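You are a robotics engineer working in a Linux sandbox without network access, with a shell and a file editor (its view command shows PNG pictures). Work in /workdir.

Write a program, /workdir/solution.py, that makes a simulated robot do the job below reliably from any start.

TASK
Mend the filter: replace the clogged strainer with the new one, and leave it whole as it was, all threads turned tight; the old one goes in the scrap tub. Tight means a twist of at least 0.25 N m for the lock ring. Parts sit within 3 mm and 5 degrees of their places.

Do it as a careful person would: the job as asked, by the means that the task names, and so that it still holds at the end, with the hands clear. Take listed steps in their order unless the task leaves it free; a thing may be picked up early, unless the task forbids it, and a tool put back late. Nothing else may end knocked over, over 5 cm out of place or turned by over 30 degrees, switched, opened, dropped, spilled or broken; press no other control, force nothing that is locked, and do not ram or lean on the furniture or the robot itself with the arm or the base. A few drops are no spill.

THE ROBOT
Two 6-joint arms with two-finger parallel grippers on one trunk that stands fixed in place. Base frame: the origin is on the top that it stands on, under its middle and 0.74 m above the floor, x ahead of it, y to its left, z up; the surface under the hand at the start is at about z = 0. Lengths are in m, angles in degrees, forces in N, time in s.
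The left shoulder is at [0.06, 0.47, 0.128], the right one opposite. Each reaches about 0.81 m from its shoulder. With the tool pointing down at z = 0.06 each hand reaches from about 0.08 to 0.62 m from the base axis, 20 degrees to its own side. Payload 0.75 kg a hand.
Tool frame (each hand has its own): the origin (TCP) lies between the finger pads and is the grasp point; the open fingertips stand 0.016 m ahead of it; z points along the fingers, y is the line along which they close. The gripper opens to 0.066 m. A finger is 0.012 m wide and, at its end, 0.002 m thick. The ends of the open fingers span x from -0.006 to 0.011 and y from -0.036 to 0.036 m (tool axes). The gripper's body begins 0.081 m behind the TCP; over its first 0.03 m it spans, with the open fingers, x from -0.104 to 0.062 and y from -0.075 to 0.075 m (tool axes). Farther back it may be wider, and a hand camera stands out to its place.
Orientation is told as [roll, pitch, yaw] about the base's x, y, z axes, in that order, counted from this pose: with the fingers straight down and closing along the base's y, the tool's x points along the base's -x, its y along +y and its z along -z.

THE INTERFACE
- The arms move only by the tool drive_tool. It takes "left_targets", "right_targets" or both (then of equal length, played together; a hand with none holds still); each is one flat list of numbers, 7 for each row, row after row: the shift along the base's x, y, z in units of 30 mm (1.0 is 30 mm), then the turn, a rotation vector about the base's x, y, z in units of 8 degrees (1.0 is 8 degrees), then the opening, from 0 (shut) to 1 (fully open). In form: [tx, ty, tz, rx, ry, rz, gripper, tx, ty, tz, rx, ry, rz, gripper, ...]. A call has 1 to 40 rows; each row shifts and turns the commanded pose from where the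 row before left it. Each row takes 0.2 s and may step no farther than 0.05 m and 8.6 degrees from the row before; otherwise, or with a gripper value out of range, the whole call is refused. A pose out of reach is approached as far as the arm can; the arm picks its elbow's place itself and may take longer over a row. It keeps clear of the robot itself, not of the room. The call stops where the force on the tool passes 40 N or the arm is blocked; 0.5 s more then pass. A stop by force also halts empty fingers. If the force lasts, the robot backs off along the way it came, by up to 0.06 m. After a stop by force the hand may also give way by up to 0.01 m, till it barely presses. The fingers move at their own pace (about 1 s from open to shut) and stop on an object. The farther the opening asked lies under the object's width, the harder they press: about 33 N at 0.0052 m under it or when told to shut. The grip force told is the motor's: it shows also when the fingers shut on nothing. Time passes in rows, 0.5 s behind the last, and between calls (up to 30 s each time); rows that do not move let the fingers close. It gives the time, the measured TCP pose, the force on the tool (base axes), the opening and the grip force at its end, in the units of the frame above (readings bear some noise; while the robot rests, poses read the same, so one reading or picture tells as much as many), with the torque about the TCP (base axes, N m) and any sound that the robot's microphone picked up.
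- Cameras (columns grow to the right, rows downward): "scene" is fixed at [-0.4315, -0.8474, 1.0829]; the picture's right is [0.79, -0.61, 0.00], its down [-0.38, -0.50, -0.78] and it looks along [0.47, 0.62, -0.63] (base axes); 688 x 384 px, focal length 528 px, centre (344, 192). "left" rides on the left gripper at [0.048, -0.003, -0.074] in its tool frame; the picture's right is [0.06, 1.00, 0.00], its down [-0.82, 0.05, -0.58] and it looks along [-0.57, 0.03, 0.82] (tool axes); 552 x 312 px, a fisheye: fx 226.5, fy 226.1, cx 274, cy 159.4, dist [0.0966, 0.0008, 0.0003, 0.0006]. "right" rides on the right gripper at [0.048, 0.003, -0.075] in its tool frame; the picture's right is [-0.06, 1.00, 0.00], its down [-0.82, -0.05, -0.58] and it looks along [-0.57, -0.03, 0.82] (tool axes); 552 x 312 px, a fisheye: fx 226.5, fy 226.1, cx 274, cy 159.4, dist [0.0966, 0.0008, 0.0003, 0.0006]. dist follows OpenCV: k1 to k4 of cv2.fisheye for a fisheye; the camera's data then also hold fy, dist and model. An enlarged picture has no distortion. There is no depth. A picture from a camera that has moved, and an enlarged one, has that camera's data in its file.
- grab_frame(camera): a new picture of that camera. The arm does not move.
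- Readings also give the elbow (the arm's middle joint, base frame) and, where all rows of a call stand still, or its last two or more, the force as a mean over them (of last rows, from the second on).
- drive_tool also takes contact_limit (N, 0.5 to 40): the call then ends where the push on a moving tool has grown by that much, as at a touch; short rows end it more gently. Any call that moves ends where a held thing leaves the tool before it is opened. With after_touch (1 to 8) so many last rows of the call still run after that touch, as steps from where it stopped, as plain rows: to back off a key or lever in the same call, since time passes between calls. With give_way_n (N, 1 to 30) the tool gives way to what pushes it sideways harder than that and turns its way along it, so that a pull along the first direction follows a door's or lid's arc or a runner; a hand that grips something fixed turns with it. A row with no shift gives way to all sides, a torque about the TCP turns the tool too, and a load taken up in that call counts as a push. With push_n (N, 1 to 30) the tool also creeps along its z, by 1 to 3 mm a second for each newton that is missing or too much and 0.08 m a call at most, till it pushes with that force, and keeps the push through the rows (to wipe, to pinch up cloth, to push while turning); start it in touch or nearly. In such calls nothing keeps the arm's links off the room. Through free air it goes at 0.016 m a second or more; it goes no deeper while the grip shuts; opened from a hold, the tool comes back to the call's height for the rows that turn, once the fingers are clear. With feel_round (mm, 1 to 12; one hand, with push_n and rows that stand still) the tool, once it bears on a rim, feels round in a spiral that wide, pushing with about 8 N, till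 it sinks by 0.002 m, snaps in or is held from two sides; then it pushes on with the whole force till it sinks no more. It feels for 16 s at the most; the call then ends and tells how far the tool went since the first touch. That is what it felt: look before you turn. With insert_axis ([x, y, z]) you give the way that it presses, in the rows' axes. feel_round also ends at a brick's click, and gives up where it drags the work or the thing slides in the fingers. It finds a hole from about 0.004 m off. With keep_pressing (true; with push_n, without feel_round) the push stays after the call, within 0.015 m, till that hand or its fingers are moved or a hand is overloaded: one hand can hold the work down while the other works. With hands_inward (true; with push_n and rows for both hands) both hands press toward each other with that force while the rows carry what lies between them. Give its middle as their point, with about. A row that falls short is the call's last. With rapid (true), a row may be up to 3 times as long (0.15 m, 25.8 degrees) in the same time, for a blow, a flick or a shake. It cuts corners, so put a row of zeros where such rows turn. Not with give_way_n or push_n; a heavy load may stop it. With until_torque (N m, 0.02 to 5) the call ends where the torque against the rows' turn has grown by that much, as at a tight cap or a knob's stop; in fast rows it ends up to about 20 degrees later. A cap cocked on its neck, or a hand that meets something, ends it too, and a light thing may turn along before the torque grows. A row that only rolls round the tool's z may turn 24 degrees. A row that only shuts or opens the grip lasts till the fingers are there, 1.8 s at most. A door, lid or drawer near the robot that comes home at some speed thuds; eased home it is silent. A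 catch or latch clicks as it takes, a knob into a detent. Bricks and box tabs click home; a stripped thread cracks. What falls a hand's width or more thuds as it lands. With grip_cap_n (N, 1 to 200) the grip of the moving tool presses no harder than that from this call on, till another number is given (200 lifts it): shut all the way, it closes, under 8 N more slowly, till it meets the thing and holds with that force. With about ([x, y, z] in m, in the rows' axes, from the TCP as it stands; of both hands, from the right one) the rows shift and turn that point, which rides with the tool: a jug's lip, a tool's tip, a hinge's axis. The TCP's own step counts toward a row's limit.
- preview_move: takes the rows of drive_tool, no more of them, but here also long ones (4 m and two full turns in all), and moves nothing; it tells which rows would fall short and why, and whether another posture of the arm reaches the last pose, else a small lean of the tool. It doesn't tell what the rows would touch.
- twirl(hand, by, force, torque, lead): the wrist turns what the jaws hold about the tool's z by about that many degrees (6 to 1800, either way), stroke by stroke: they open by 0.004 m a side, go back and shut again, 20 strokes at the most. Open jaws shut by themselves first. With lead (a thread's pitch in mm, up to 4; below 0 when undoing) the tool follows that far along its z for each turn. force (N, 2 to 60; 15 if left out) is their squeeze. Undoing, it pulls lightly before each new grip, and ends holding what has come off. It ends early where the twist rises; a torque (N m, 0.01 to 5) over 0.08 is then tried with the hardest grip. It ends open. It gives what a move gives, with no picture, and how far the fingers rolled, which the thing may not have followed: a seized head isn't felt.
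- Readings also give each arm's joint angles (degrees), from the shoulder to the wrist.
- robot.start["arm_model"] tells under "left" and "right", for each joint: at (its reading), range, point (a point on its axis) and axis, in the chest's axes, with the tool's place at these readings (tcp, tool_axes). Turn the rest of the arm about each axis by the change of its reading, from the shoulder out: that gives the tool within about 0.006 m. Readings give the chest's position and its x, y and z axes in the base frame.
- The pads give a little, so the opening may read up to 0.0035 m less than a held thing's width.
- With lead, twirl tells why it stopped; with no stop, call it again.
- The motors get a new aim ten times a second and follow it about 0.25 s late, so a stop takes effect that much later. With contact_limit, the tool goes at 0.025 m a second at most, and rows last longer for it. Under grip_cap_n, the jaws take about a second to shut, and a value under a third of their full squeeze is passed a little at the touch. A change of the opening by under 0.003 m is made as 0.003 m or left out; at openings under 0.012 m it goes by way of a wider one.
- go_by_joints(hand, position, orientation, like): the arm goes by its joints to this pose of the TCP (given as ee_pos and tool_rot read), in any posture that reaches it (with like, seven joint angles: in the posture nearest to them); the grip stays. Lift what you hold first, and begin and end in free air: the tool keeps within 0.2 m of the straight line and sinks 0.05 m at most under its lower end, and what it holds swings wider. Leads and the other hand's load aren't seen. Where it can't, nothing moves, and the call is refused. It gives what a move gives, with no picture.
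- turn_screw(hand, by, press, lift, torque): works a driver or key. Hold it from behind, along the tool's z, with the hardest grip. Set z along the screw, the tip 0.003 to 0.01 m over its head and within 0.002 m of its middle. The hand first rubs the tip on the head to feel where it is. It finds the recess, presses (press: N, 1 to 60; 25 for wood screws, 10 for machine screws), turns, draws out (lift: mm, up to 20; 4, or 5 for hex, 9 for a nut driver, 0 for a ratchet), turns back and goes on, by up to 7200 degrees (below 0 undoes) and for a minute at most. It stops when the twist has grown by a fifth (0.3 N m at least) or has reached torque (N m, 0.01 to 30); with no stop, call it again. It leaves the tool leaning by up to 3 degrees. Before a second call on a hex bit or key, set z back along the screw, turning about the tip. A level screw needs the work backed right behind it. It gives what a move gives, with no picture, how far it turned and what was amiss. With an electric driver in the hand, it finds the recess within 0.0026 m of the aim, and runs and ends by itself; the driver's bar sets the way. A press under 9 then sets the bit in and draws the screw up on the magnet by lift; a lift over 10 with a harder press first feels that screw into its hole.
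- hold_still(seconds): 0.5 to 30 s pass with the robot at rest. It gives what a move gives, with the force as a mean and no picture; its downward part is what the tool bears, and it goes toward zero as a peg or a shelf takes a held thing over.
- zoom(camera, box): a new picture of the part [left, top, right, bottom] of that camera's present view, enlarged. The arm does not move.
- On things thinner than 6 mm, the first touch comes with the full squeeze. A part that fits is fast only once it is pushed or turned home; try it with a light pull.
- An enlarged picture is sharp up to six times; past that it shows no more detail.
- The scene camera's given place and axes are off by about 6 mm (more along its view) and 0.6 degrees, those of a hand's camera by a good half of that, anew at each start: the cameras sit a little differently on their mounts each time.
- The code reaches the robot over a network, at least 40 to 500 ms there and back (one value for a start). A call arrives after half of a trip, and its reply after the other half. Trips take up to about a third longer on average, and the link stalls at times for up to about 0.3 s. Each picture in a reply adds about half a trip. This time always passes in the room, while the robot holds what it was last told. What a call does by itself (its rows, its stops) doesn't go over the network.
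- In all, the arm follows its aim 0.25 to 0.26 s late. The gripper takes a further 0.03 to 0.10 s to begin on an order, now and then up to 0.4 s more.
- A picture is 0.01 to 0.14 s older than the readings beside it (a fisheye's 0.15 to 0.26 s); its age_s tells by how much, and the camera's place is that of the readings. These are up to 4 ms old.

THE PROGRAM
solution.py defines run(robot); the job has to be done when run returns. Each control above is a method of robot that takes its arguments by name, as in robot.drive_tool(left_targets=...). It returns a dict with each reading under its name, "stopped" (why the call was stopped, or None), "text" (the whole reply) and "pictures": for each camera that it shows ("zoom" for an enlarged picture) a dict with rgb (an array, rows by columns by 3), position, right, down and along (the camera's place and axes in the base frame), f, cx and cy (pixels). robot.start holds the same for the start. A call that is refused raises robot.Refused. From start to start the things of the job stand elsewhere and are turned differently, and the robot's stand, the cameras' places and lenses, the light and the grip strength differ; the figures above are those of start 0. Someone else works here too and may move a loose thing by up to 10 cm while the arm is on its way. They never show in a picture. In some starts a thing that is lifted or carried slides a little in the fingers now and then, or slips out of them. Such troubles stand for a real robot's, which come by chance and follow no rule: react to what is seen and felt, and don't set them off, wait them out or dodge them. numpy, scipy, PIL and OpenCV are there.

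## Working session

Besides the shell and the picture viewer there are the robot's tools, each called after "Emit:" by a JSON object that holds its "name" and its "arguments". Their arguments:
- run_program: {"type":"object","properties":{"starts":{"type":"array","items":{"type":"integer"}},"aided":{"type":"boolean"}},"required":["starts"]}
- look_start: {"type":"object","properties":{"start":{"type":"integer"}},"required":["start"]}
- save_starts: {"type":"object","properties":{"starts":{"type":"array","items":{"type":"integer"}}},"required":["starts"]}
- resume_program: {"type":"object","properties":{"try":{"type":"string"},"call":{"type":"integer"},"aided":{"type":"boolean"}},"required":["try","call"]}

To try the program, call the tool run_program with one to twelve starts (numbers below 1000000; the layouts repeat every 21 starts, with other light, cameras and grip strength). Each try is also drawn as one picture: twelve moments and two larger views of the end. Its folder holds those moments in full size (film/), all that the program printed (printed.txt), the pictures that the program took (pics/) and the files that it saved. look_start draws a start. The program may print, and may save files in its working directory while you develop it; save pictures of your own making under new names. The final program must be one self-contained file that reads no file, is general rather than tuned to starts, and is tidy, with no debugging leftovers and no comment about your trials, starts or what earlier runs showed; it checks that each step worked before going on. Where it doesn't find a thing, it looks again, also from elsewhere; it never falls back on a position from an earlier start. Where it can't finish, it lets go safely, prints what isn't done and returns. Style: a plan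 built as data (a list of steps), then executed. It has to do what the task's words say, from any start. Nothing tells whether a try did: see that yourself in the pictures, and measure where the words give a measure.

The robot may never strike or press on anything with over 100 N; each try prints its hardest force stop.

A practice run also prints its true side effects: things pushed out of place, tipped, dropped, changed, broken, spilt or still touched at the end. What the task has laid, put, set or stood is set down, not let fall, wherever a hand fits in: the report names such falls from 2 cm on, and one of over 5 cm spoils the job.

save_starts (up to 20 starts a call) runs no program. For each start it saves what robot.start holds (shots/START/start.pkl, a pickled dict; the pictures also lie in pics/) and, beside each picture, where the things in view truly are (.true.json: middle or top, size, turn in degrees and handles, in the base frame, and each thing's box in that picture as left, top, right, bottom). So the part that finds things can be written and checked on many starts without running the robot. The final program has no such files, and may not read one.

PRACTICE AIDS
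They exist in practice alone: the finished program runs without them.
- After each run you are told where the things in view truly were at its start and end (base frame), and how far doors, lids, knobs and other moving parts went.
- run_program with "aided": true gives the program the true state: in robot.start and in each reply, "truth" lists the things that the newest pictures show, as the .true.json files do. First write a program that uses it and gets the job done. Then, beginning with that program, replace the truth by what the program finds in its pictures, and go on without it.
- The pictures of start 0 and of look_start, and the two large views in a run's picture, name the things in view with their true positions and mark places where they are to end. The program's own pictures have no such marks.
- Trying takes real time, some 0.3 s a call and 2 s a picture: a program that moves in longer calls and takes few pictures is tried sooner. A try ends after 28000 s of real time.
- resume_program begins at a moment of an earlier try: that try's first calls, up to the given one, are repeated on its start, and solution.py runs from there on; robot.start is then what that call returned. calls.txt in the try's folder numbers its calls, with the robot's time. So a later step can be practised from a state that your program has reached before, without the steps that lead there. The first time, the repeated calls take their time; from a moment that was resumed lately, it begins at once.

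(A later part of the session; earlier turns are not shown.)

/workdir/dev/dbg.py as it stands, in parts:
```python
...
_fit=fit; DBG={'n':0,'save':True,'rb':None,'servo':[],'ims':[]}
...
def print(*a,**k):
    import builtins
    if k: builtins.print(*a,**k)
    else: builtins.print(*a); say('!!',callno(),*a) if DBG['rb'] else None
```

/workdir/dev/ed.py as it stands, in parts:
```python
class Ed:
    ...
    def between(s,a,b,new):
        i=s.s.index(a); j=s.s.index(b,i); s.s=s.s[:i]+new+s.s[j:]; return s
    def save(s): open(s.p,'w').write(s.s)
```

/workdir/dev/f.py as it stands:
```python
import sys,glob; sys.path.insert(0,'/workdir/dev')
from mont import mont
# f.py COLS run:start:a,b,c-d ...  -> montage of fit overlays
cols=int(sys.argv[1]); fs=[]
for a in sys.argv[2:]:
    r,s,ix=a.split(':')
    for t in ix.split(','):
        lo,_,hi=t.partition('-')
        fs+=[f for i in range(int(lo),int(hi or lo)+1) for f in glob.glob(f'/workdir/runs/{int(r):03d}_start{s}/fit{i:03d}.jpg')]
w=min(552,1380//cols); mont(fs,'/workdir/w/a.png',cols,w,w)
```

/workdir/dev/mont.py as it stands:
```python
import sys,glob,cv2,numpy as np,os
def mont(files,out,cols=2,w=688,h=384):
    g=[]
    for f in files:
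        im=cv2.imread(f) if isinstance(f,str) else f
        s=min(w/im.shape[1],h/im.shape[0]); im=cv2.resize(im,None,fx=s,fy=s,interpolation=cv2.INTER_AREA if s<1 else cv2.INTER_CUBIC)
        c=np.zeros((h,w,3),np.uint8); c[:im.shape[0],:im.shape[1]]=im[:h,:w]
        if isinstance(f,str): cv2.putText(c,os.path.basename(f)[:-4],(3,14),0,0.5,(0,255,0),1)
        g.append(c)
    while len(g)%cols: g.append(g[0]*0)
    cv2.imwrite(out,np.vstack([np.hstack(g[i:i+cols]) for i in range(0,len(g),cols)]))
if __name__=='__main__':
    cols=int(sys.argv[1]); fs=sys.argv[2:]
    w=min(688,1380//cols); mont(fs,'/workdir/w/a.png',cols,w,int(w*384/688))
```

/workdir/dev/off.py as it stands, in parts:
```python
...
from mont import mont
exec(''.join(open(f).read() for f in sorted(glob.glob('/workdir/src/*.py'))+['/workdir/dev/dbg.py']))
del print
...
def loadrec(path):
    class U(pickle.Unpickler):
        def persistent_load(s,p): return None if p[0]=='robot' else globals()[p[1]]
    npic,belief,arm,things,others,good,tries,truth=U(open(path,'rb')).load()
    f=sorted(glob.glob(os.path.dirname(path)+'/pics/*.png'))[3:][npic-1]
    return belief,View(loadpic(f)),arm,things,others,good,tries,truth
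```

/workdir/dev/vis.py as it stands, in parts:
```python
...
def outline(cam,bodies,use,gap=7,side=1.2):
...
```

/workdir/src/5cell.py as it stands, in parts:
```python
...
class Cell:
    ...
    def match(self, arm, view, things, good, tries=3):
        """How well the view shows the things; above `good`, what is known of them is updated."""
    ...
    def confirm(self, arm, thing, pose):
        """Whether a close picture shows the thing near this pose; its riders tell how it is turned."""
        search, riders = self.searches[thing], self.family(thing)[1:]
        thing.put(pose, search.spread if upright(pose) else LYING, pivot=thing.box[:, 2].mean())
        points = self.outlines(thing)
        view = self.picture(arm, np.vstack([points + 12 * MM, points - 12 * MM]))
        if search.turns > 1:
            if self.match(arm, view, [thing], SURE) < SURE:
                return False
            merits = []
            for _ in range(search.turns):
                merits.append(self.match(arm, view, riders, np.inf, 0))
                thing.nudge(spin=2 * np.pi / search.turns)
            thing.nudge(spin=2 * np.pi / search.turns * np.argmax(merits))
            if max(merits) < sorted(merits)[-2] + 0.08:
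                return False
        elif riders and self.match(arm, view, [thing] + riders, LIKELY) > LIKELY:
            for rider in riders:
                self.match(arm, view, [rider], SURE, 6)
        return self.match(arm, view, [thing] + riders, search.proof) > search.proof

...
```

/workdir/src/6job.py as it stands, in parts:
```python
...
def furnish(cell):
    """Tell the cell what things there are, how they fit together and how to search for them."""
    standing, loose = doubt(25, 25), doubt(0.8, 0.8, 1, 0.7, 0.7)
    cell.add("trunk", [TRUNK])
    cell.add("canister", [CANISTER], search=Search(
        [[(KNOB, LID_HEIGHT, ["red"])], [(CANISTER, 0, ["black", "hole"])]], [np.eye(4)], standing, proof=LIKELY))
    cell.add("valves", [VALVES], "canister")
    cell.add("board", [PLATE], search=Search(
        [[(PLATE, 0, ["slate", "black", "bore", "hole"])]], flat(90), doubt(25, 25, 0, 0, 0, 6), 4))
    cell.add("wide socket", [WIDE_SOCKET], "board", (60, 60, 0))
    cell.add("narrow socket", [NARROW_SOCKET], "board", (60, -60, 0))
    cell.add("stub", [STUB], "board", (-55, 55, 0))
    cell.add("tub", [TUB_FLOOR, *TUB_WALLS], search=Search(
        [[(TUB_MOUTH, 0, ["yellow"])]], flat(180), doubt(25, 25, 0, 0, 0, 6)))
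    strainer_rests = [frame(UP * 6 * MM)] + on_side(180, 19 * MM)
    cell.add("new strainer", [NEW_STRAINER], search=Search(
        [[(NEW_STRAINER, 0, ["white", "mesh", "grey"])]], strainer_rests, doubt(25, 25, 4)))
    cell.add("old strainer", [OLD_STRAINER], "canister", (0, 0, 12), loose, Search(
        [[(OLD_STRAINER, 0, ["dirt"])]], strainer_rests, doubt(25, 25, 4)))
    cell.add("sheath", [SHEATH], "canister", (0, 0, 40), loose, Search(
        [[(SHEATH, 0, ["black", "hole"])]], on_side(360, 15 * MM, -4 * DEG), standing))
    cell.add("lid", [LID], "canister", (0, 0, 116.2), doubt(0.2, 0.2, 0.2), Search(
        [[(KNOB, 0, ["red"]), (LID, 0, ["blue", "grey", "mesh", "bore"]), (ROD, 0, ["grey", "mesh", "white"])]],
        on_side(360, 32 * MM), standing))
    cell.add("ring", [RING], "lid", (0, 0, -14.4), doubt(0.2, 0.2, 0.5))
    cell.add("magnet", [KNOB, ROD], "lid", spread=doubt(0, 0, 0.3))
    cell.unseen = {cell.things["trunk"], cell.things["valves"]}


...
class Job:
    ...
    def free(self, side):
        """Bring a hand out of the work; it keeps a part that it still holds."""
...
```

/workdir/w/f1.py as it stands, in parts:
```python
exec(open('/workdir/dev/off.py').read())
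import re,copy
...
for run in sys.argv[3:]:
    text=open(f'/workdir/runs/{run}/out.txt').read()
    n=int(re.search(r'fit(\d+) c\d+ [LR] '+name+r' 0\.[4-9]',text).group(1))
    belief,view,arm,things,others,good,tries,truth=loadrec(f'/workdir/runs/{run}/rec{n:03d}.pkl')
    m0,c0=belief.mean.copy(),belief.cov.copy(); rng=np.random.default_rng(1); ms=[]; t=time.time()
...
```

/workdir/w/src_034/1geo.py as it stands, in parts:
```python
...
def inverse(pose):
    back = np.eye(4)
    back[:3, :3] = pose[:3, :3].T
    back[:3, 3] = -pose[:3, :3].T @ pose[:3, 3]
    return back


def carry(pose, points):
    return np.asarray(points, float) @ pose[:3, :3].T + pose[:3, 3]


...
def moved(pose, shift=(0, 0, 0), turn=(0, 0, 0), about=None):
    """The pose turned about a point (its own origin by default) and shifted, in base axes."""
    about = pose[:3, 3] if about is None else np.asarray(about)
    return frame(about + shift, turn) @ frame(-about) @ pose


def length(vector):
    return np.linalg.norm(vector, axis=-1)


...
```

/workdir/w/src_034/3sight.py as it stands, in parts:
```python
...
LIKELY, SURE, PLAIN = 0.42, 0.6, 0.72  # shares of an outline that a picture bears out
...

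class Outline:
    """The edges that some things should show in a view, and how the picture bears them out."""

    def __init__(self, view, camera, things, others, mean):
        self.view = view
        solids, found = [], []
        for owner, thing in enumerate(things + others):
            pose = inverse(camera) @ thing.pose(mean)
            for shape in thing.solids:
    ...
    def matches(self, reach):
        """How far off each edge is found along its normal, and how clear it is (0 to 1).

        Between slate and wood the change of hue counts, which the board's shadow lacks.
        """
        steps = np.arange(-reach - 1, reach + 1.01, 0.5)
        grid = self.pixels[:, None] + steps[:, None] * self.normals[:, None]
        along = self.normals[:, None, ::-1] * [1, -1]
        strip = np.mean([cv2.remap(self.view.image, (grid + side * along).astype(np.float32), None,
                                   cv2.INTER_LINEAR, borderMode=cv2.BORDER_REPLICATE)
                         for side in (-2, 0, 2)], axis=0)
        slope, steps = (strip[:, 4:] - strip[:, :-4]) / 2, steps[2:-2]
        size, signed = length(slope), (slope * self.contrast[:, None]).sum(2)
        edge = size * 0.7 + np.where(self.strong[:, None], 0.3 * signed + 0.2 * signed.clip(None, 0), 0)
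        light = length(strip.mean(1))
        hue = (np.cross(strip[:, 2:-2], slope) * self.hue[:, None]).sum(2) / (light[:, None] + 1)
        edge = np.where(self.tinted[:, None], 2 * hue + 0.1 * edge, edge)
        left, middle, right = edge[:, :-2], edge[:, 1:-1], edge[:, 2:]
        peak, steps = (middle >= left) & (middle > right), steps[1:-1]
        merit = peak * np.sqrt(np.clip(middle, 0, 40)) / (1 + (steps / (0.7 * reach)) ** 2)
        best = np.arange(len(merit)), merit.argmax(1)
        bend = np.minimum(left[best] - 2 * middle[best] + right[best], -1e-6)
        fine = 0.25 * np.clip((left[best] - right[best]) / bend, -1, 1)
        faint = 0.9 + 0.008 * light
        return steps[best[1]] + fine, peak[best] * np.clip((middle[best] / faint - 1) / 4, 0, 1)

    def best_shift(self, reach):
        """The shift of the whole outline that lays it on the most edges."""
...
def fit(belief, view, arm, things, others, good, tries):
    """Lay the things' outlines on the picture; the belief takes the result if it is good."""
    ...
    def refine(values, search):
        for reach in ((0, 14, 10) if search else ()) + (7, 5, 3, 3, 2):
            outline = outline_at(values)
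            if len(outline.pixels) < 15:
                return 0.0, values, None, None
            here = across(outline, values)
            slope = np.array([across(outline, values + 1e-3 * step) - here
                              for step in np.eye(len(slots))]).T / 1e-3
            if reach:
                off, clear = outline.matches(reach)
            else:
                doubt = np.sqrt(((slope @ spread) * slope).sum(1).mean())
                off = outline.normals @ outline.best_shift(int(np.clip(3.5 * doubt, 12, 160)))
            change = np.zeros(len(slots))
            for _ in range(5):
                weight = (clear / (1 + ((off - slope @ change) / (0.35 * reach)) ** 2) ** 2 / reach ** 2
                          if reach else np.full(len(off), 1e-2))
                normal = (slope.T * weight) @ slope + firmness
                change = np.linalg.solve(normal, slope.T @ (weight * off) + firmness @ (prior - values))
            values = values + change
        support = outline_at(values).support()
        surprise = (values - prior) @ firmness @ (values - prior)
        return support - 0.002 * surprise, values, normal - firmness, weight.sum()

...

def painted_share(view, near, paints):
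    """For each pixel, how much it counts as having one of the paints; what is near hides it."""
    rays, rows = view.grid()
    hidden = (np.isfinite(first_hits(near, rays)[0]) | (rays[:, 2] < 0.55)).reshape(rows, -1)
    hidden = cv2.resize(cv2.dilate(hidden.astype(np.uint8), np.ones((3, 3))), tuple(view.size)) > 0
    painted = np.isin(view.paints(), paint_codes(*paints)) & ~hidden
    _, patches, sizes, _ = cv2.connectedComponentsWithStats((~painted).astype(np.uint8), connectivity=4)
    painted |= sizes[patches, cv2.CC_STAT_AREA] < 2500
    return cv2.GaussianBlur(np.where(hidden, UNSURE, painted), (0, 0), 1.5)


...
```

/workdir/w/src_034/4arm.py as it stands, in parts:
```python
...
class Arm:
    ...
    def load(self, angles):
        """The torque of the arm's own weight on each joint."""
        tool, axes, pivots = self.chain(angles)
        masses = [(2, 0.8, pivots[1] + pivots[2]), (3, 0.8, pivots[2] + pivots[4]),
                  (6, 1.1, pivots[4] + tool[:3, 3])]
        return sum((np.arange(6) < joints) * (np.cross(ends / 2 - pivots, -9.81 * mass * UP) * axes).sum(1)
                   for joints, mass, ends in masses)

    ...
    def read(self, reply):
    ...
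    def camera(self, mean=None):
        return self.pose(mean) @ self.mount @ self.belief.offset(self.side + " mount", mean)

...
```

```bash
cd /workdir; cat > w/f2.py <<'E'
src=''.join(open(f).read() for f in sorted(__import__('glob').glob('/workdir/src/*.py')))
exec(open('/workdir/dev/off.py').read())
import re
V=sys.argv[1]; s=src[src.index('class Outline:'):src.index('def painted_share')]
def rep(a,b):
    global s; assert a in s,a; s=s.replace(a,b)
if 'a' in V: rep('(0, 14, 10)','(0, 28, 20, 14, 10)')
if 'A' in V: rep('(0, 14, 10)','(0, 40, 30, 22, 16, 11)')
if 'b' in V: rep("off, clear = outline.matches(reach)\n","off, clear = outline.matches(reach)\n                clear = clear * (outline.strong + (0.1 if reach > 7 else 1)) / (1 if reach > 7 else 1 + outline.strong)\n")
if 'c' in V: rep("(0.35 * reach)","((0.7 if reach > 7 else 0.35) * reach)")
if 'd' in V: rep("0.3 * signed + 0.2 * signed.clip(None, 0), 0)","0.3 * signed + 0.2 * signed.clip(None, 0), 0) if reach < 8 else np.where(self.strong[:, None], 1.5 * signed - 0.5 * size, 0.5 * size)")
exec(s); FIT=fit
cases=pickle.load(open('/workdir/w/cases.pkl','rb')) if os.path.exists('/workdir/w/cases.pkl') else None
if cases is None:
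    cases=[]
    for name,runs in (('canister',"035_start32 035_start38 032_start25 032_start29 034_start49 034_start31 034_start57 032_start27"),('board','035_start32 032_start29 034_start57'),('tub','035_start32 032_start29'),('new strainer','035_start32 034_start57')):
      for run in runs.split():
        text=open(f'/workdir/runs/{run}/out.txt').read(); n=int(re.search(r'fit(\d+) c\d+ [LR] '+name+r' (0\.[4-9]|1.0)',text).group(1)); p=f'/workdir/runs/{run}/rec{n:03d}.pkl'
        belief,view,arm,things,others,good,tries,truth=loadrec(p); c0=belief.cov.copy()
        _fit(belief,view,arm,things,others,0.3,30)
        for _ in range(2): m=belief.mean; belief.cov=c0.copy(); _fit(belief,view,arm,things,others,0.3,6)
        cases.append((name,p,belief.mean.copy(),carry(inverse(arm.camera()),things[0].point(0.06))))
    pickle.dump(cases,open('/workdir/w/cases.pkl','wb'))
res={}; t=time.time()
for name,p,best,ref in cases:
    belief,view,arm,things,others,good,tries,truth=loadrec(p); m0,c0=belief.mean.copy(),belief.cov.copy(); rng=np.random.default_rng(1)
    point=lambda: carry(inverse(arm.camera()),things[0].point(0.06))
    for k in (0,2,3,4,5,6,8):
        belief.cov=c0.copy(); belief.mean=m0.copy(); base=things[0].base.copy()
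        if k:
            sl=belief.free([arm.side+' joints',arm.side+' give']); belief.mean[sl]=best[sl]+np.random.default_rng(k).multivariate_normal(np.zeros(len(sl)),c0[np.ix_(sl,sl)])*1.15
            cam=arm.camera(); ray=cam[:3,:3]@ref; q=cam[:3,3]+ray*(things[0].point(.06)[2]-cam[2,3])/ray[2]
            things[0].base=moved(base,q-things[0].point(.06)+np.r_[rng.normal(0,.008,2),0])
        m=FIT(belief,view,arm,things,others,0.3,int(sys.argv[2])); e=length(point()-ref)*1e3; res.setdefault(name,[]).append((e<4 and m>.6,e>=4 and m>.45)); things[0].base=base
print(V,{n:(np.sum(r,0).tolist(),len(r)) for n,r in res.items()},f'{time.time()-t:.0f}s')
E
export OMP_NUM_THREADS=1 OPENBLAS_NUM_THREADS=1; timeout 570 python3 w/f2.py - 2
```

```text
- {'canister': ([31, 3], 56), 'board': ([11, 9], 21), 'tub': ([14, 0], 14), 'new strainer': ([13, 1], 14)} 83s
```

```bash
cd /workdir; export OMP_NUM_THREADS=1 OPENBLAS_NUM_THREADS=1; (for v in a abc; do python3 w/f2.py $v 2; done) > w/o1.txt 2>&1 & (for v in Abcd abcd; do python3 w/f2.py $v 2; done) > w/o2.txt 2>&1; wait; cat w/o1.txt w/o2.txt
```

```text
a {'canister': ([41, 4], 56), 'board': ([11, 9], 21), 'tub': ([14, 0], 14), 'new strainer': ([14, 0], 14)} 86s
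abc {'canister': ([50, 1], 56), 'board': ([12, 9], 21), 'tub': ([14, 0], 14), 'new strainer': ([14, 0], 14)} 85s
Abcd {'canister': ([52, 1], 56), 'board': ([12, 9], 21), 'tub': ([14, 0], 14), 'new strainer': ([14, 0], 14)} 84s
abcd {'canister': ([49, 2], 56), 'board': ([12, 9], 21), 'tub': ([14, 0], 14), 'new strainer': ([14, 0], 14)} 83s
```

```bash
cd /workdir/dev; python3 - <<'P'
from ed import Ed
e=Ed('3sight.py')
e.rep("((0, 14, 10) if search else ())","((0, 40, 29, 20, 14, 10) if search else ())")
e.between("            if reach:\n                off, clear","                normal = (slope.T",'''            if reach:
                off, clear = outline.matches(reach)
                trust, tolerance = (clear * (0.1 + outline.strong), 0.7) if reach > 7 else (clear, 0.35)
            else:
                blur = np.sqrt(((slope @ spread) * slope).sum(1).mean())
                off = outline.normals @ outline.best_shift(int(np.clip(3.5 * blur, 12, 160)))
            change = np.zeros(len(slots))
            for _ in range(5):
                weight = (trust / (reach + (off - slope @ change) ** 2 / (tolerance ** 2 * reach)) ** 2
                          if reach else np.full(len(off), 1e-2))
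''')
e.save()
e=Ed('5cell.py')
e.rep("            if self.match(arm, view, [thing], SURE) < SURE:","            if self.match(arm, view, [thing], SURE, 8) < SURE:")
e.rep("        elif riders and self.match(arm, view, [thing] + riders, LIKELY) > LIKELY:","        elif riders and self.match(arm, view, [thing] + riders, LIKELY, 8) > LIKELY:")
e.save()
P
cd ..; export OMP_NUM_THREADS=1 OPENBLAS_NUM_THREADS=1; python3 w/f2.py - 2 > w/o1.txt 2>&1 & python3 w/f2.py - 8 > w/o2.txt 2>&1; wait; cat w/o1.txt w/o2.txt;  grep -v "CKPT" runs/035_start38/out.txt | awk '/DROP/,0' | sed 's/  */ /g' | cut -c1-170 | head -50
```

```text
- {'canister': ([52, 1], 56), 'board': ([11, 10], 21), 'tub': ([14, 0], 14), 'new strainer': ([14, 0], 14)} 89s
- {'canister': ([54, 1], 56), 'board': ([12, 9], 21), 'tub': ([14, 0], 14), 'new strainer': ([14, 0], 14)} 177s
DROP lid [337. -90. 245.]
 # 146 drive_tool None ['heard: thud']
 landed filter canister [226 37 58] y-96 t0 | strainer [ 213 -260 69] y58 t0 | filter lid [ 311 -166 36] y128 t82 | lock ring [ 306 -169 38] y-60 t90 | red magnet [ 333 -
!! 148 Trying to undo the ring and take off the lid with the magnet: dropped on purpose
 fit43 c158 L canister 0.70 [-1.1 -3.8 -1. ] [ 0.1 -0.2] 1.2s
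 fit44 c160 L tub 0.99 [1.8 1.7 0.3] [0. 0.1] 0.1s
 fit45 c164 R board 0.86 [ 0.4 -0.8 -0.2] [0.1 0. ] 0.2s
 fit46 c168 L lid 0.22 FAIL [0. 0. 0.] [0. 0.] 1.0s
 fit47 c171 R lid 0.09 FAIL [0. 0. 0.] [0. 0.] 0.9s
 fit48 c173 R lid 0.57 [ 1.6 5.5 -0.7] [-3.3 6.5] 1.7s
 fit49 c173 R ring 0.14 FAIL [0. 0. 0.] [0. 0.] 0.6s
 fit50 c173 R magnet 0.95 [ 0.2 0. -0.3] [-0. 0.] 0.1s
 fit51 c173 R lid 0.56 FAIL [0. 0. 0.] [0. 0.] 0.7s
 fit52 c174 R lid 0.11 FAIL [0. 0. 0.] [0. 0.] 1.5s
 fit53 c174 R lid 0.11 FAIL [0. 0. 0.] [0. 0.] 1.5s
 fit54 c177 R lid 0.61 [ 3.6 5.3 -1.3] [-3.2 6.4] 1.3s
 fit55 c177 R ring 0.22 FAIL [0. 0. 0.] [0. 0.] 0.6s
 fit56 c177 R magnet 0.96 [ 0.3 0. -0.4] [-0. 0.] 0.1s
 fit57 c177 R lid 0.61 [ 0.1 0. -0.1] [ 0. -0.] 0.7s
 fit58 c180 R new strainer 0.89 [ 0.3 -1.1 0. ] [0.2 0.1] 0.1s
 truth filter canister [226 37 58] y-96 t0 | strainer [ 213 -260 69] y58 t0 | filter lid [ 311 -166 36] y128 t82 | lock ring [ 306 -169 38] y-60 t90 | magnet sheath [226 
 fit59 c187 R lid 0.34 FAIL [0. 0. 0.] [0. 0.] 0.7s
 fit60 c188 R lid 0.36 FAIL [0. 0. 0.] [0. 0.] 0.9s
!! 188 Trying to undo the ring and take off the lid with the magnet: the lid is not where it was
 fit61 c198 L canister 0.71 [-0.9 -1.3 -0.7] [-0. -0.2] 1.2s
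 fit62 c200 L tub 1.00 [-0.2 0.3 -0. ] [-0. -0.] 0.1s
 fit63 c204 R board 0.91 [ 0.1 -0.6 -0.3] [ 0.1 -0. ] 0.1s
 fit64 c209 R lid 0.53 FAIL [0. 0. 0.] [0. 0.] 1.0s
 fit65 c211 R lid 0.62 [ 3.9 3.1 -0.3] [-3.2 6.5] 1.6s
 fit66 c211 R ring 0.22 FAIL [0. 0. 0.] [0. 0.] 0.6s
 fit67 c211 R magnet 0.96 [ 0.1 0. -0.1] [-0. 0.1] 0.1s
 fit68 c211 R lid 0.62 [ 0. 0. -0.] [-0. 0.] 0.6s
 fit69 c216 R new strainer 0.90 [-0.1 -0.5 -0.1] [0.1 0. ] 0.2s
 truth filter canister [226 37 58] y-96 t0 | strainer [ 213 -260 69] y58 t0 | filter lid [ 311 -166 36] y128 t82 | lock ring [ 306 -169 38] y-60 t90 | magnet sheath [226 
 fit70 c223 R lid 0.32 FAIL [0. 0. 0.] [0. 0.] 0.7s
 fit71 c224 R lid 0.36 FAIL [0. 0. 0.] [0. 0.] 0.9s
!! 224 Trying to undo the ring and take off the lid with the magnet: the lid is not where it was
 fit72 c234 L canister 0.72 [-0.3 -0.7 -0.3] [-0. -0.1] 0.4s
 fit73 c236 L tub 1.00 [0.1 0. 0. ] [0. 0.] 0.1s
 fit74 c240 R board 0.91 [ 0.2 -0.2 -0.1] [0. 0.] 0.2s
 fit75 c245 R lid 0.54 FAIL [0. 0. 0.] [0. 0.] 0.8s
 fit76 c247 R lid 0.61 [1.3 7.8 0. ] [-2.7 6.2] 1.4s
 fit77 c247 R ring 0.23 FAIL [0. 0. 0.] [0. 0.] 0.6s
 fit78 c247 R magnet 0.89 [ 0.1 -0. -0.1] [-0. 0.] 0.1s
 fit79 c247 R lid 0.62 [ 0. 0. -0.1] [-0. 0.] 0.6s
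 fit80 c252 R new strainer 0.90 [ 0.1 -0.6 0. ] [0.1 0. ] 0.1s
 truth filter canister [226 37 58] y-96 t0 | strainer [ 213 -260 69] y58 t0 | filter lid [ 311 -166 36] y128 t82 | lock ring [ 306 -169 38] y-60 t90 | magnet sheath [226 
 fit81 c259 R lid 0.32 FAIL [0. 0. 0.] [0. 0.] 0.7s
 fit82 c260 R lid 0.36 FAIL [0. 0. 0.] [0. 0.] 0.9s
!! 260 Trying to undo the ring and take off the lid with the magnet: the lid is not where it was
```

```bash
cd /workdir; python3 dev/f.py 4 35:38:48,49,57,59
```

```text
(no output)
```

View /workdir/w/a.png

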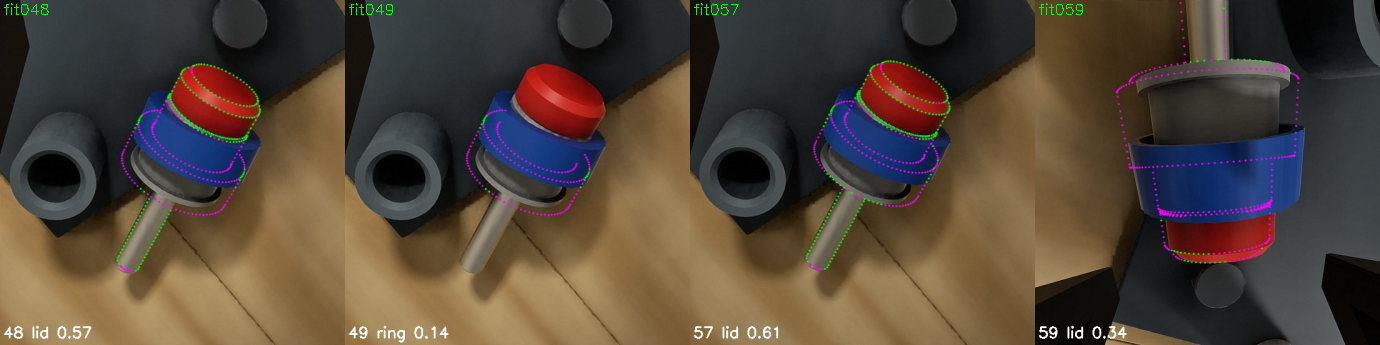

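```bash
cd /workdir; wc -l src/*.py; cat dev/build.sh dev/cfg.sh
```

```text
  141 src/1geo.py
  132 src/2shapes.py
   25 src/2zparts.py
  302 src/3sight.py
  304 src/4arm.py
  218 src/5cell.py
  615 src/6job.py
 1737 total
#!/bin/bash
cd /workdir; if [ -z "$1" ]; then cat src/*.py | grep -v '^ *\(state\|say\)(' > solution.py; else cat src/*.py dev/dbg.py "$@" > solution.py; fi; python3 -m py_compile solution.py
#!/bin/bash
# cfg.sh "python statements" : build the debug runner with these settings
cd /workdir; python3 - "$1" <<'P'
import sys
open('w/run.py','w').write(open('dev/full.py').read().replace('#CFG',sys.argv[1]))
P
dev/build.sh w/run.py
```

```bash
cd /workdir; cat src/1geo.py src/2shapes.py src/2zparts.py
```

```text
"""Replace the strainer of a magnetic filter with two arms and their hand cameras.

Poses are 4 x 4 matrices in the base frame, in metres and radians; outlines of parts are in mm.
"""
from collections import namedtuple
from itertools import combinations, product

import cv2
import numpy as np
from scipy.spatial import ConvexHull
from scipy.spatial.transform import Rotation

MM = 0.001
DEG = np.pi / 180
UP = np.array([0.0, 0.0, 1.0])
TOOL_DOWN = np.diag([-1.0, 1.0, -1.0, 1.0])


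class Trouble(Exception):
    """A step did not work."""


# ------------------------------------------------------------------------------------ geometry

def frame(place=(0, 0, 0), turn=(0, 0, 0)):
    """The pose at a place, turned by a rotation vector."""
    pose = np.eye(4)
    pose[:3, :3] = cv2.Rodrigues(np.array(turn, float))[0]
    pose[:3, 3] = place
    return pose


def inverse(pose):
    back = np.eye(4)
    back[:3, :3] = pose[:3, :3].T
    back[:3, 3] = -pose[:3, :3].T @ pose[:3, 3]
    return back


def carry(pose, points):
    return np.asarray(points, float) @ pose[:3, :3].T + pose[:3, 3]


def gap(start, end):
    """The shift and the rotation vector, in base axes, that lead from one pose to another."""
    turn = Rotation.from_matrix(end[:3, :3] @ start[:3, :3].T).as_rotvec()
    return np.r_[end[:3, 3] - start[:3, 3], turn]


def moved(pose, shift=(0, 0, 0), turn=(0, 0, 0), about=None):
    """The pose turned about a point (its own origin by default) and shifted, in base axes."""
    about = pose[:3, 3] if about is None else np.asarray(about)
    return frame(about + shift, turn) @ frame(-about) @ pose


def length(vector):
    return np.linalg.norm(vector, axis=-1)


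def unit(vector):
    return vector / (length(vector)[..., None] + 1e-12)


def swing(start, end):
    """The smallest rotation vector that turns one direction into another."""
    normal = np.cross(start, end)
    return unit(normal) * np.arctan2(length(normal), np.dot(start, end))


def heading(vector):
    return np.arctan2(vector[1], vector[0])


def wrapped(angle):
    return (angle + np.pi) % (2 * np.pi) - np.pi


def level(angle):
    return np.array([np.cos(angle), np.sin(angle), 0.0])


def upright(pose):
    return abs(pose[2, 2]) > 0.7


def tool_pose(place, facing, lean=0.0):
    """Fingers down, the camera looking towards `facing`, the fingertips leaning that way."""
    return frame(place, UP * facing) @ frame(turn=(0, -lean, 0)) @ TOOL_DOWN


def doubt(*sizes):
    """The spread of a pose: along its x, y and z in mm, then about them in degrees."""
    return np.pad(sizes, (0, 6 - len(sizes))) * np.repeat([MM, DEG], 3)


class Belief:
    """A joint Gaussian estimate of named groups of unknowns, each kept in units of its spread."""

    def __init__(self):
        self.mean, self.cov = np.zeros(0), np.zeros((0, 0))
        self.slots, self.spread = {}, {}

    def reset(self, name, spread):
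        if name not in self.slots:
            self.slots[name] = np.arange(len(spread)) + len(self.mean)
            self.mean = np.pad(self.mean, (0, len(spread)))
            self.cov = np.pad(self.cov, (0, len(spread)))
        self.spread[name] = np.array(spread, float)
        self.fade(name, 0.0)

    def fade(self, name, keep):
        """Keep only a share of what is known about a group."""
        slots = self.slots[name]
        self.mean[slots] *= keep
        self.cov[slots] *= keep
        self.cov[:, slots] *= keep
        self.cov[slots, slots] += 1 - keep ** 2

    def loosen(self, name, spread):
        """Allow that a group has changed by about this much."""
        free = self.spread[name] > 0
        slots = self.slots[name][free]
        self.cov[slots, slots] += (spread[free] / self.spread[name][free]) ** 2

    def value(self, name, mean=None):
        return (self.mean if mean is None else mean)[self.slots[name]] * self.spread[name]

    def offset(self, name, mean=None):
        value = self.value(name, mean)
        return frame(value[:3], value[3:])

    def free(self, names):
        return np.concatenate([self.slots[n][self.spread[n] > 0] for n in dict.fromkeys(names)])

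    def condition(self, slots, mean, cov):
        """Take over a new estimate of some unknowns and pass it on to the others."""
        old = self.cov[np.ix_(slots, slots)]
        gain = np.linalg.solve(old, self.cov[slots]).T
        self.mean = self.mean + gain @ (mean - self.mean[slots])
        self.cov = self.cov - gain @ (old - cov) @ gain.T
        self.cov = (self.cov + self.cov.T) / 2

# -------------------------------------------------------------------------------------- shapes

PAINTS = {
    "wood": (185, 150, 95), "red": (190, 25, 22), "blue": (15, 50, 135), "grey": (135, 135, 135),
    "black": (25, 23, 21), "white": (215, 210, 200), "mesh": (170, 168, 162), "bore": (80, 78, 74),
    "slate": (55, 66, 76), "hole": (12, 14, 16), "dirt": (95, 48, 20), "yellow": (175, 150, 32),
}
PAINT_NAMES = list(PAINTS)
PAINT_COLOURS = np.array(list(PAINTS.values()), float)


def paint_codes(*names):
    return [PAINT_NAMES.index(name) for name in names]


def stepped(start, end, step=16 * MM):
    return np.linspace(start, end, int(length(end - start) / step) + 2)


class Lathe:
    """A solid of revolution about z, from rows of radius, height and the paint from there on."""

    def __init__(self, *rows):
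        self.corners = np.array([row[:2] for row in rows], float) * MM
        paints = [rows[0][2]]
        for row in rows[1:-1]:
            paints.append(row[2] if len(row) > 2 else paints[-1])
        self.paints = np.array(paint_codes(*paints))
        self.start, self.end = self.corners[:-1], self.corners[1:]
        run = self.end - self.start
        self.flat = np.abs(run[:, 1]) < 1e-7
        self.slope = np.where(self.flat, 0, run[:, 0] / np.where(self.flat, 1, run[:, 1]))
        self.waist = self.start[:, 0] - self.slope * self.start[:, 1]
        self.low, self.high = np.minimum(self.start, self.end), np.maximum(self.start, self.end)
        radius, heights = self.corners[:, 0].max(), self.corners[:, 1]
        self.box = np.array([(x, y, z) for x in (-radius, radius) for y in (-radius, radius)
                             for z in (heights.min(), heights.max())])
        self.cloud = np.array([r * level(angle) + z * UP for start, end in zip(self.start, self.end)
                               for r, z in stepped(start, end)[1:] for angle in np.arange(8) * 45 * DEG])

    def distance(self, points):
        """How far each point lies outside it, its hollows counted as filled."""
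        out = length(points[:, None, :2]) - self.high[:, 0]
        up = np.maximum(self.low[:, 1] - points[:, 2:], points[:, 2:] - self.high[:, 1])
        return (np.hypot(out.clip(0), up.clip(0)) + np.maximum(out, up).clip(None, 0)).min(1)

    def hit(self, eye, rays):
        """The distance to the first face along each ray, and that face."""
        rise, girth = rays[:, 2:], self.waist + self.slope * eye[2]
        a = (rays[:, :2] ** 2).sum(1)[:, None] - (self.slope * rise) ** 2
        b = (rays[:, :2] @ eye[:2])[:, None] - self.slope * rise * girth
        with np.errstate(all="ignore"):
            root = np.sqrt(b * b - a * (eye[:2] @ eye[:2] - girth ** 2))
            wall = np.stack([(-b - root) / a, (-b + root) / a])
            z = eye[2] + wall * rise
            inside = (z >= self.low[:, 1]) & (z <= self.high[:, 1]) & (wall > 0)
            wall = np.where(inside, wall, np.inf).min(0)
            disc = (self.start[:, 1] - eye[2]) / rise
            r = np.hypot(eye[0] + disc * rays[:, :1], eye[1] + disc * rays[:, 1:2])
            inside = (r >= self.low[:, 0]) & (r <= self.high[:, 0]) & (disc > 0)
        far = np.where(self.flat, np.where(inside, disc, np.inf), wall)
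        return far.min(1), far.argmin(1)

    def edges(self, eye, spacing):
        """Points on its rims and on its contour as seen from the eye, with their tangents."""
        points, tangents = [], []
        for r, z in self.corners[self.corners[:, 0] > 0]:
            a = np.linspace(0, 2 * np.pi, max(16, int(2 * np.pi * r / spacing)), endpoint=False)
            points.append(np.c_[r * np.cos(a), r * np.sin(a), np.full(len(a), z)])
            tangents.append(np.c_[-np.sin(a), np.cos(a), np.zeros(len(a))])
        for i in np.flatnonzero(~self.flat):
            cosine = (self.waist[i] + self.slope[i] * eye[2]) / max(np.hypot(*eye[:2]), 1e-9)
            count = int(length(self.end[i] - self.start[i]) / spacing)
            if abs(cosine) < 1 and count:
                line = np.linspace(self.start[i], self.end[i], 2 * count + 1)[1::2]
                for a in heading(eye) + np.array([1, -1]) * np.arccos(cosine):
                    points.append(line[:, :1] * level(a) + line[:, 1:] * UP)
                    tangents.append(np.tile(self.slope[i] * level(a) + UP, (count, 1)))
        return np.vstack(points), unit(np.vstack(tangents))


class Block:
    """A convex solid, from its corners and the pairs of corners whose edges show."""

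    def __init__(self, corners, lines, paint):
        self.box, self.lines = np.array(corners, float) * MM, lines
        planes = ConvexHull(self.box).equations
        self.planes = planes[np.unique(planes.round(5), axis=0, return_index=True)[1]]
        self.paints = np.array(paint_codes(paint) * len(self.planes))
        self.cloud = np.vstack([self.box] + [stepped(*ends)[1:-1] for ends in combinations(self.box, 2)])

    def distance(self, points):
        return (points @ self.planes[:, :3].T + self.planes[:, 3]).max(1)

    def hit(self, eye, rays):
        facing = rays @ self.planes[:, :3].T
        with np.errstate(all="ignore"):
            far = -(self.planes[:, :3] @ eye + self.planes[:, 3]) / facing
        entry = np.where(facing < 0, far, -np.inf)
        first, last = entry.max(1), np.where(facing > 0, far, np.inf).min(1)
        return np.where((first < last) & (first > 0), first, np.inf), entry.argmax(1)

    def edges(self, eye, spacing):
        points, tangents = [np.zeros((0, 3))], [np.zeros((0, 3))]
        for i, j in self.lines:
            count = max(1, int(length(self.box[j] - self.box[i]) / spacing))
            points.append(np.linspace(self.box[i], self.box[j], 2 * count + 1)[1::2])
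            tangents.append(np.tile(self.box[j] - self.box[i], (count, 1)))
        return np.vstack(points), unit(np.vstack(tangents))


def cuboid(x, y, z, paint="black", shown=""):
    """A block between two values along each axis; its edges along the named axes show."""
    lines = [(i, i + bit) for axis, bit in zip("xyz", (4, 2, 1)) if axis in shown
             for i in range(8) if not i & bit]
    return Block(list(product(x, y, z)), lines, paint)


def finger_shapes(side):
    """One finger in tool axes, its inner face at y = 0: the tip, and the root behind it."""
    tip = [(7.8, 1.8, 16.5), (7.8, 0, 16.5), (-2.05, 0, 16.5), (-2.05, 1.8, 16.5)]
    middle = [(15.85, 20.4, -25), (12, 4, -25), (-16.95, 4, -25), (-16.95, 20.4, -25)]
    root = [(24, 34, -55), (24, 7, -55), (-28, 7, -55), (-28, 34, -55)]
    return [Block([(x, side * y, z) for x, y, z in corners], lines, "black") for corners, lines
            in ((tip + middle, [(0, 1), (1, 2), (2, 6), (0, 4)]), (middle + root, []))]


FINGERS = {side: finger_shapes(side) for side in (1, -1)}
HAND = [cuboid((-28, 28), (-75, 75), (-111, -81)), cuboid((-28, 28), (-50, 50), (-81, -55)),
        cuboid((40, 62), (-15, 15), (-95, -69)), cuboid((-107, -65), (-22, 22), (-125, -82)),
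        cuboid((-28, 28), (-36, 36), (-230, -111))]

CANISTER = Lathe((36, 0, "black"), (36, 5.8), (28.8, 11), (28.8, 100.7), (24.9, 100.7), (24.9, 114),
                 (23.8, 116), (21.9, 116), (19.7, 114.2, "hole"), (19.7, 12), (0, 12))
RING = Lathe((26.5, 17, "blue"), (26.5, 0), (29.6, 0), (29.6, 21), (22.2, 21), (22.2, 17))
LID = Lathe((0, 0, "grey"), (25, 0), (25, 3), (21.8, 3), (21.8, 38), (20.8, 39))
KNOB = Lathe((20, 39, "red"), (21.3, 39), (21.3, 51.6), (17.9, 55.8), (0, 55.8))
ROD = Lathe((0, -66.2, "grey"), (3.6, -66.2), (6.5, -63.5), (6.5, 0))
SHEATH = Lathe((0, 0, "black"), (7.7, 0), (11.4, 4), (11.4, 83.8), (12.3, 83.8), (14.8, 87.7), (14.8, 92),
               (17.9, 92), (17.9, 93.8), (16.6, 95.1), (12.4, 95.1), (12.4, 110), (9.7, 110),
               (7.7, 108, "hole"), (7.7, 10), (0, 10))
NEW_STRAINER, OLD_STRAINER = (
    Lathe((15.4, 0, band), (16.9, 0), (18.5, 1.6), (18.5, 16), (17.8, 16, mesh), (17.8, 104, band),
          (18.5, 104), (18.5, 118.4), (16.9, 120), (15.4, 120, bore), (15.4, 0))
    for band, mesh, bore in (("white", "mesh", "bore"), ("dirt", "dirt", "hole")))
PLATE = cuboid((-100, 100), (-100, 100), (0, 9), "slate", "xy")
WIDE_SOCKET = Lathe((21, 9, "slate"), (21, 54), (15.6, 54), (12.6, 50.8, "hole"), (12.6, 9))
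NARROW_SOCKET = Lathe((16.5, 9, "slate"), (16.5, 54), (11.3, 54), (8.3, 50.8, "hole"), (8.3, 9))
STUB = Lathe((13.3, 9, "slate"), (13.3, 20), (0, 20))
TUB_FLOOR = cuboid((-84, 84), (-54, 54), (0, 4), "yellow")
TUB_MOUTH = cuboid((-90, 90), (-60, 60), (46, 50), "yellow")
TUB_WALLS = [Block(carry(frame(turn=UP * quarter * 90 * DEG),
                         list(product((out - 3, out), (-half, half), (0, 50)))), [(5, 7)], "yellow")
             for quarter, (out, half) in enumerate([(90, 44), (60, 74)] * 2)]
VALVES = Lathe((72, 0, "wood"), (72, 55))
TRUNK = Lathe((45, 0, "black"), (45, 80), (20, 80), (20, 600))
```

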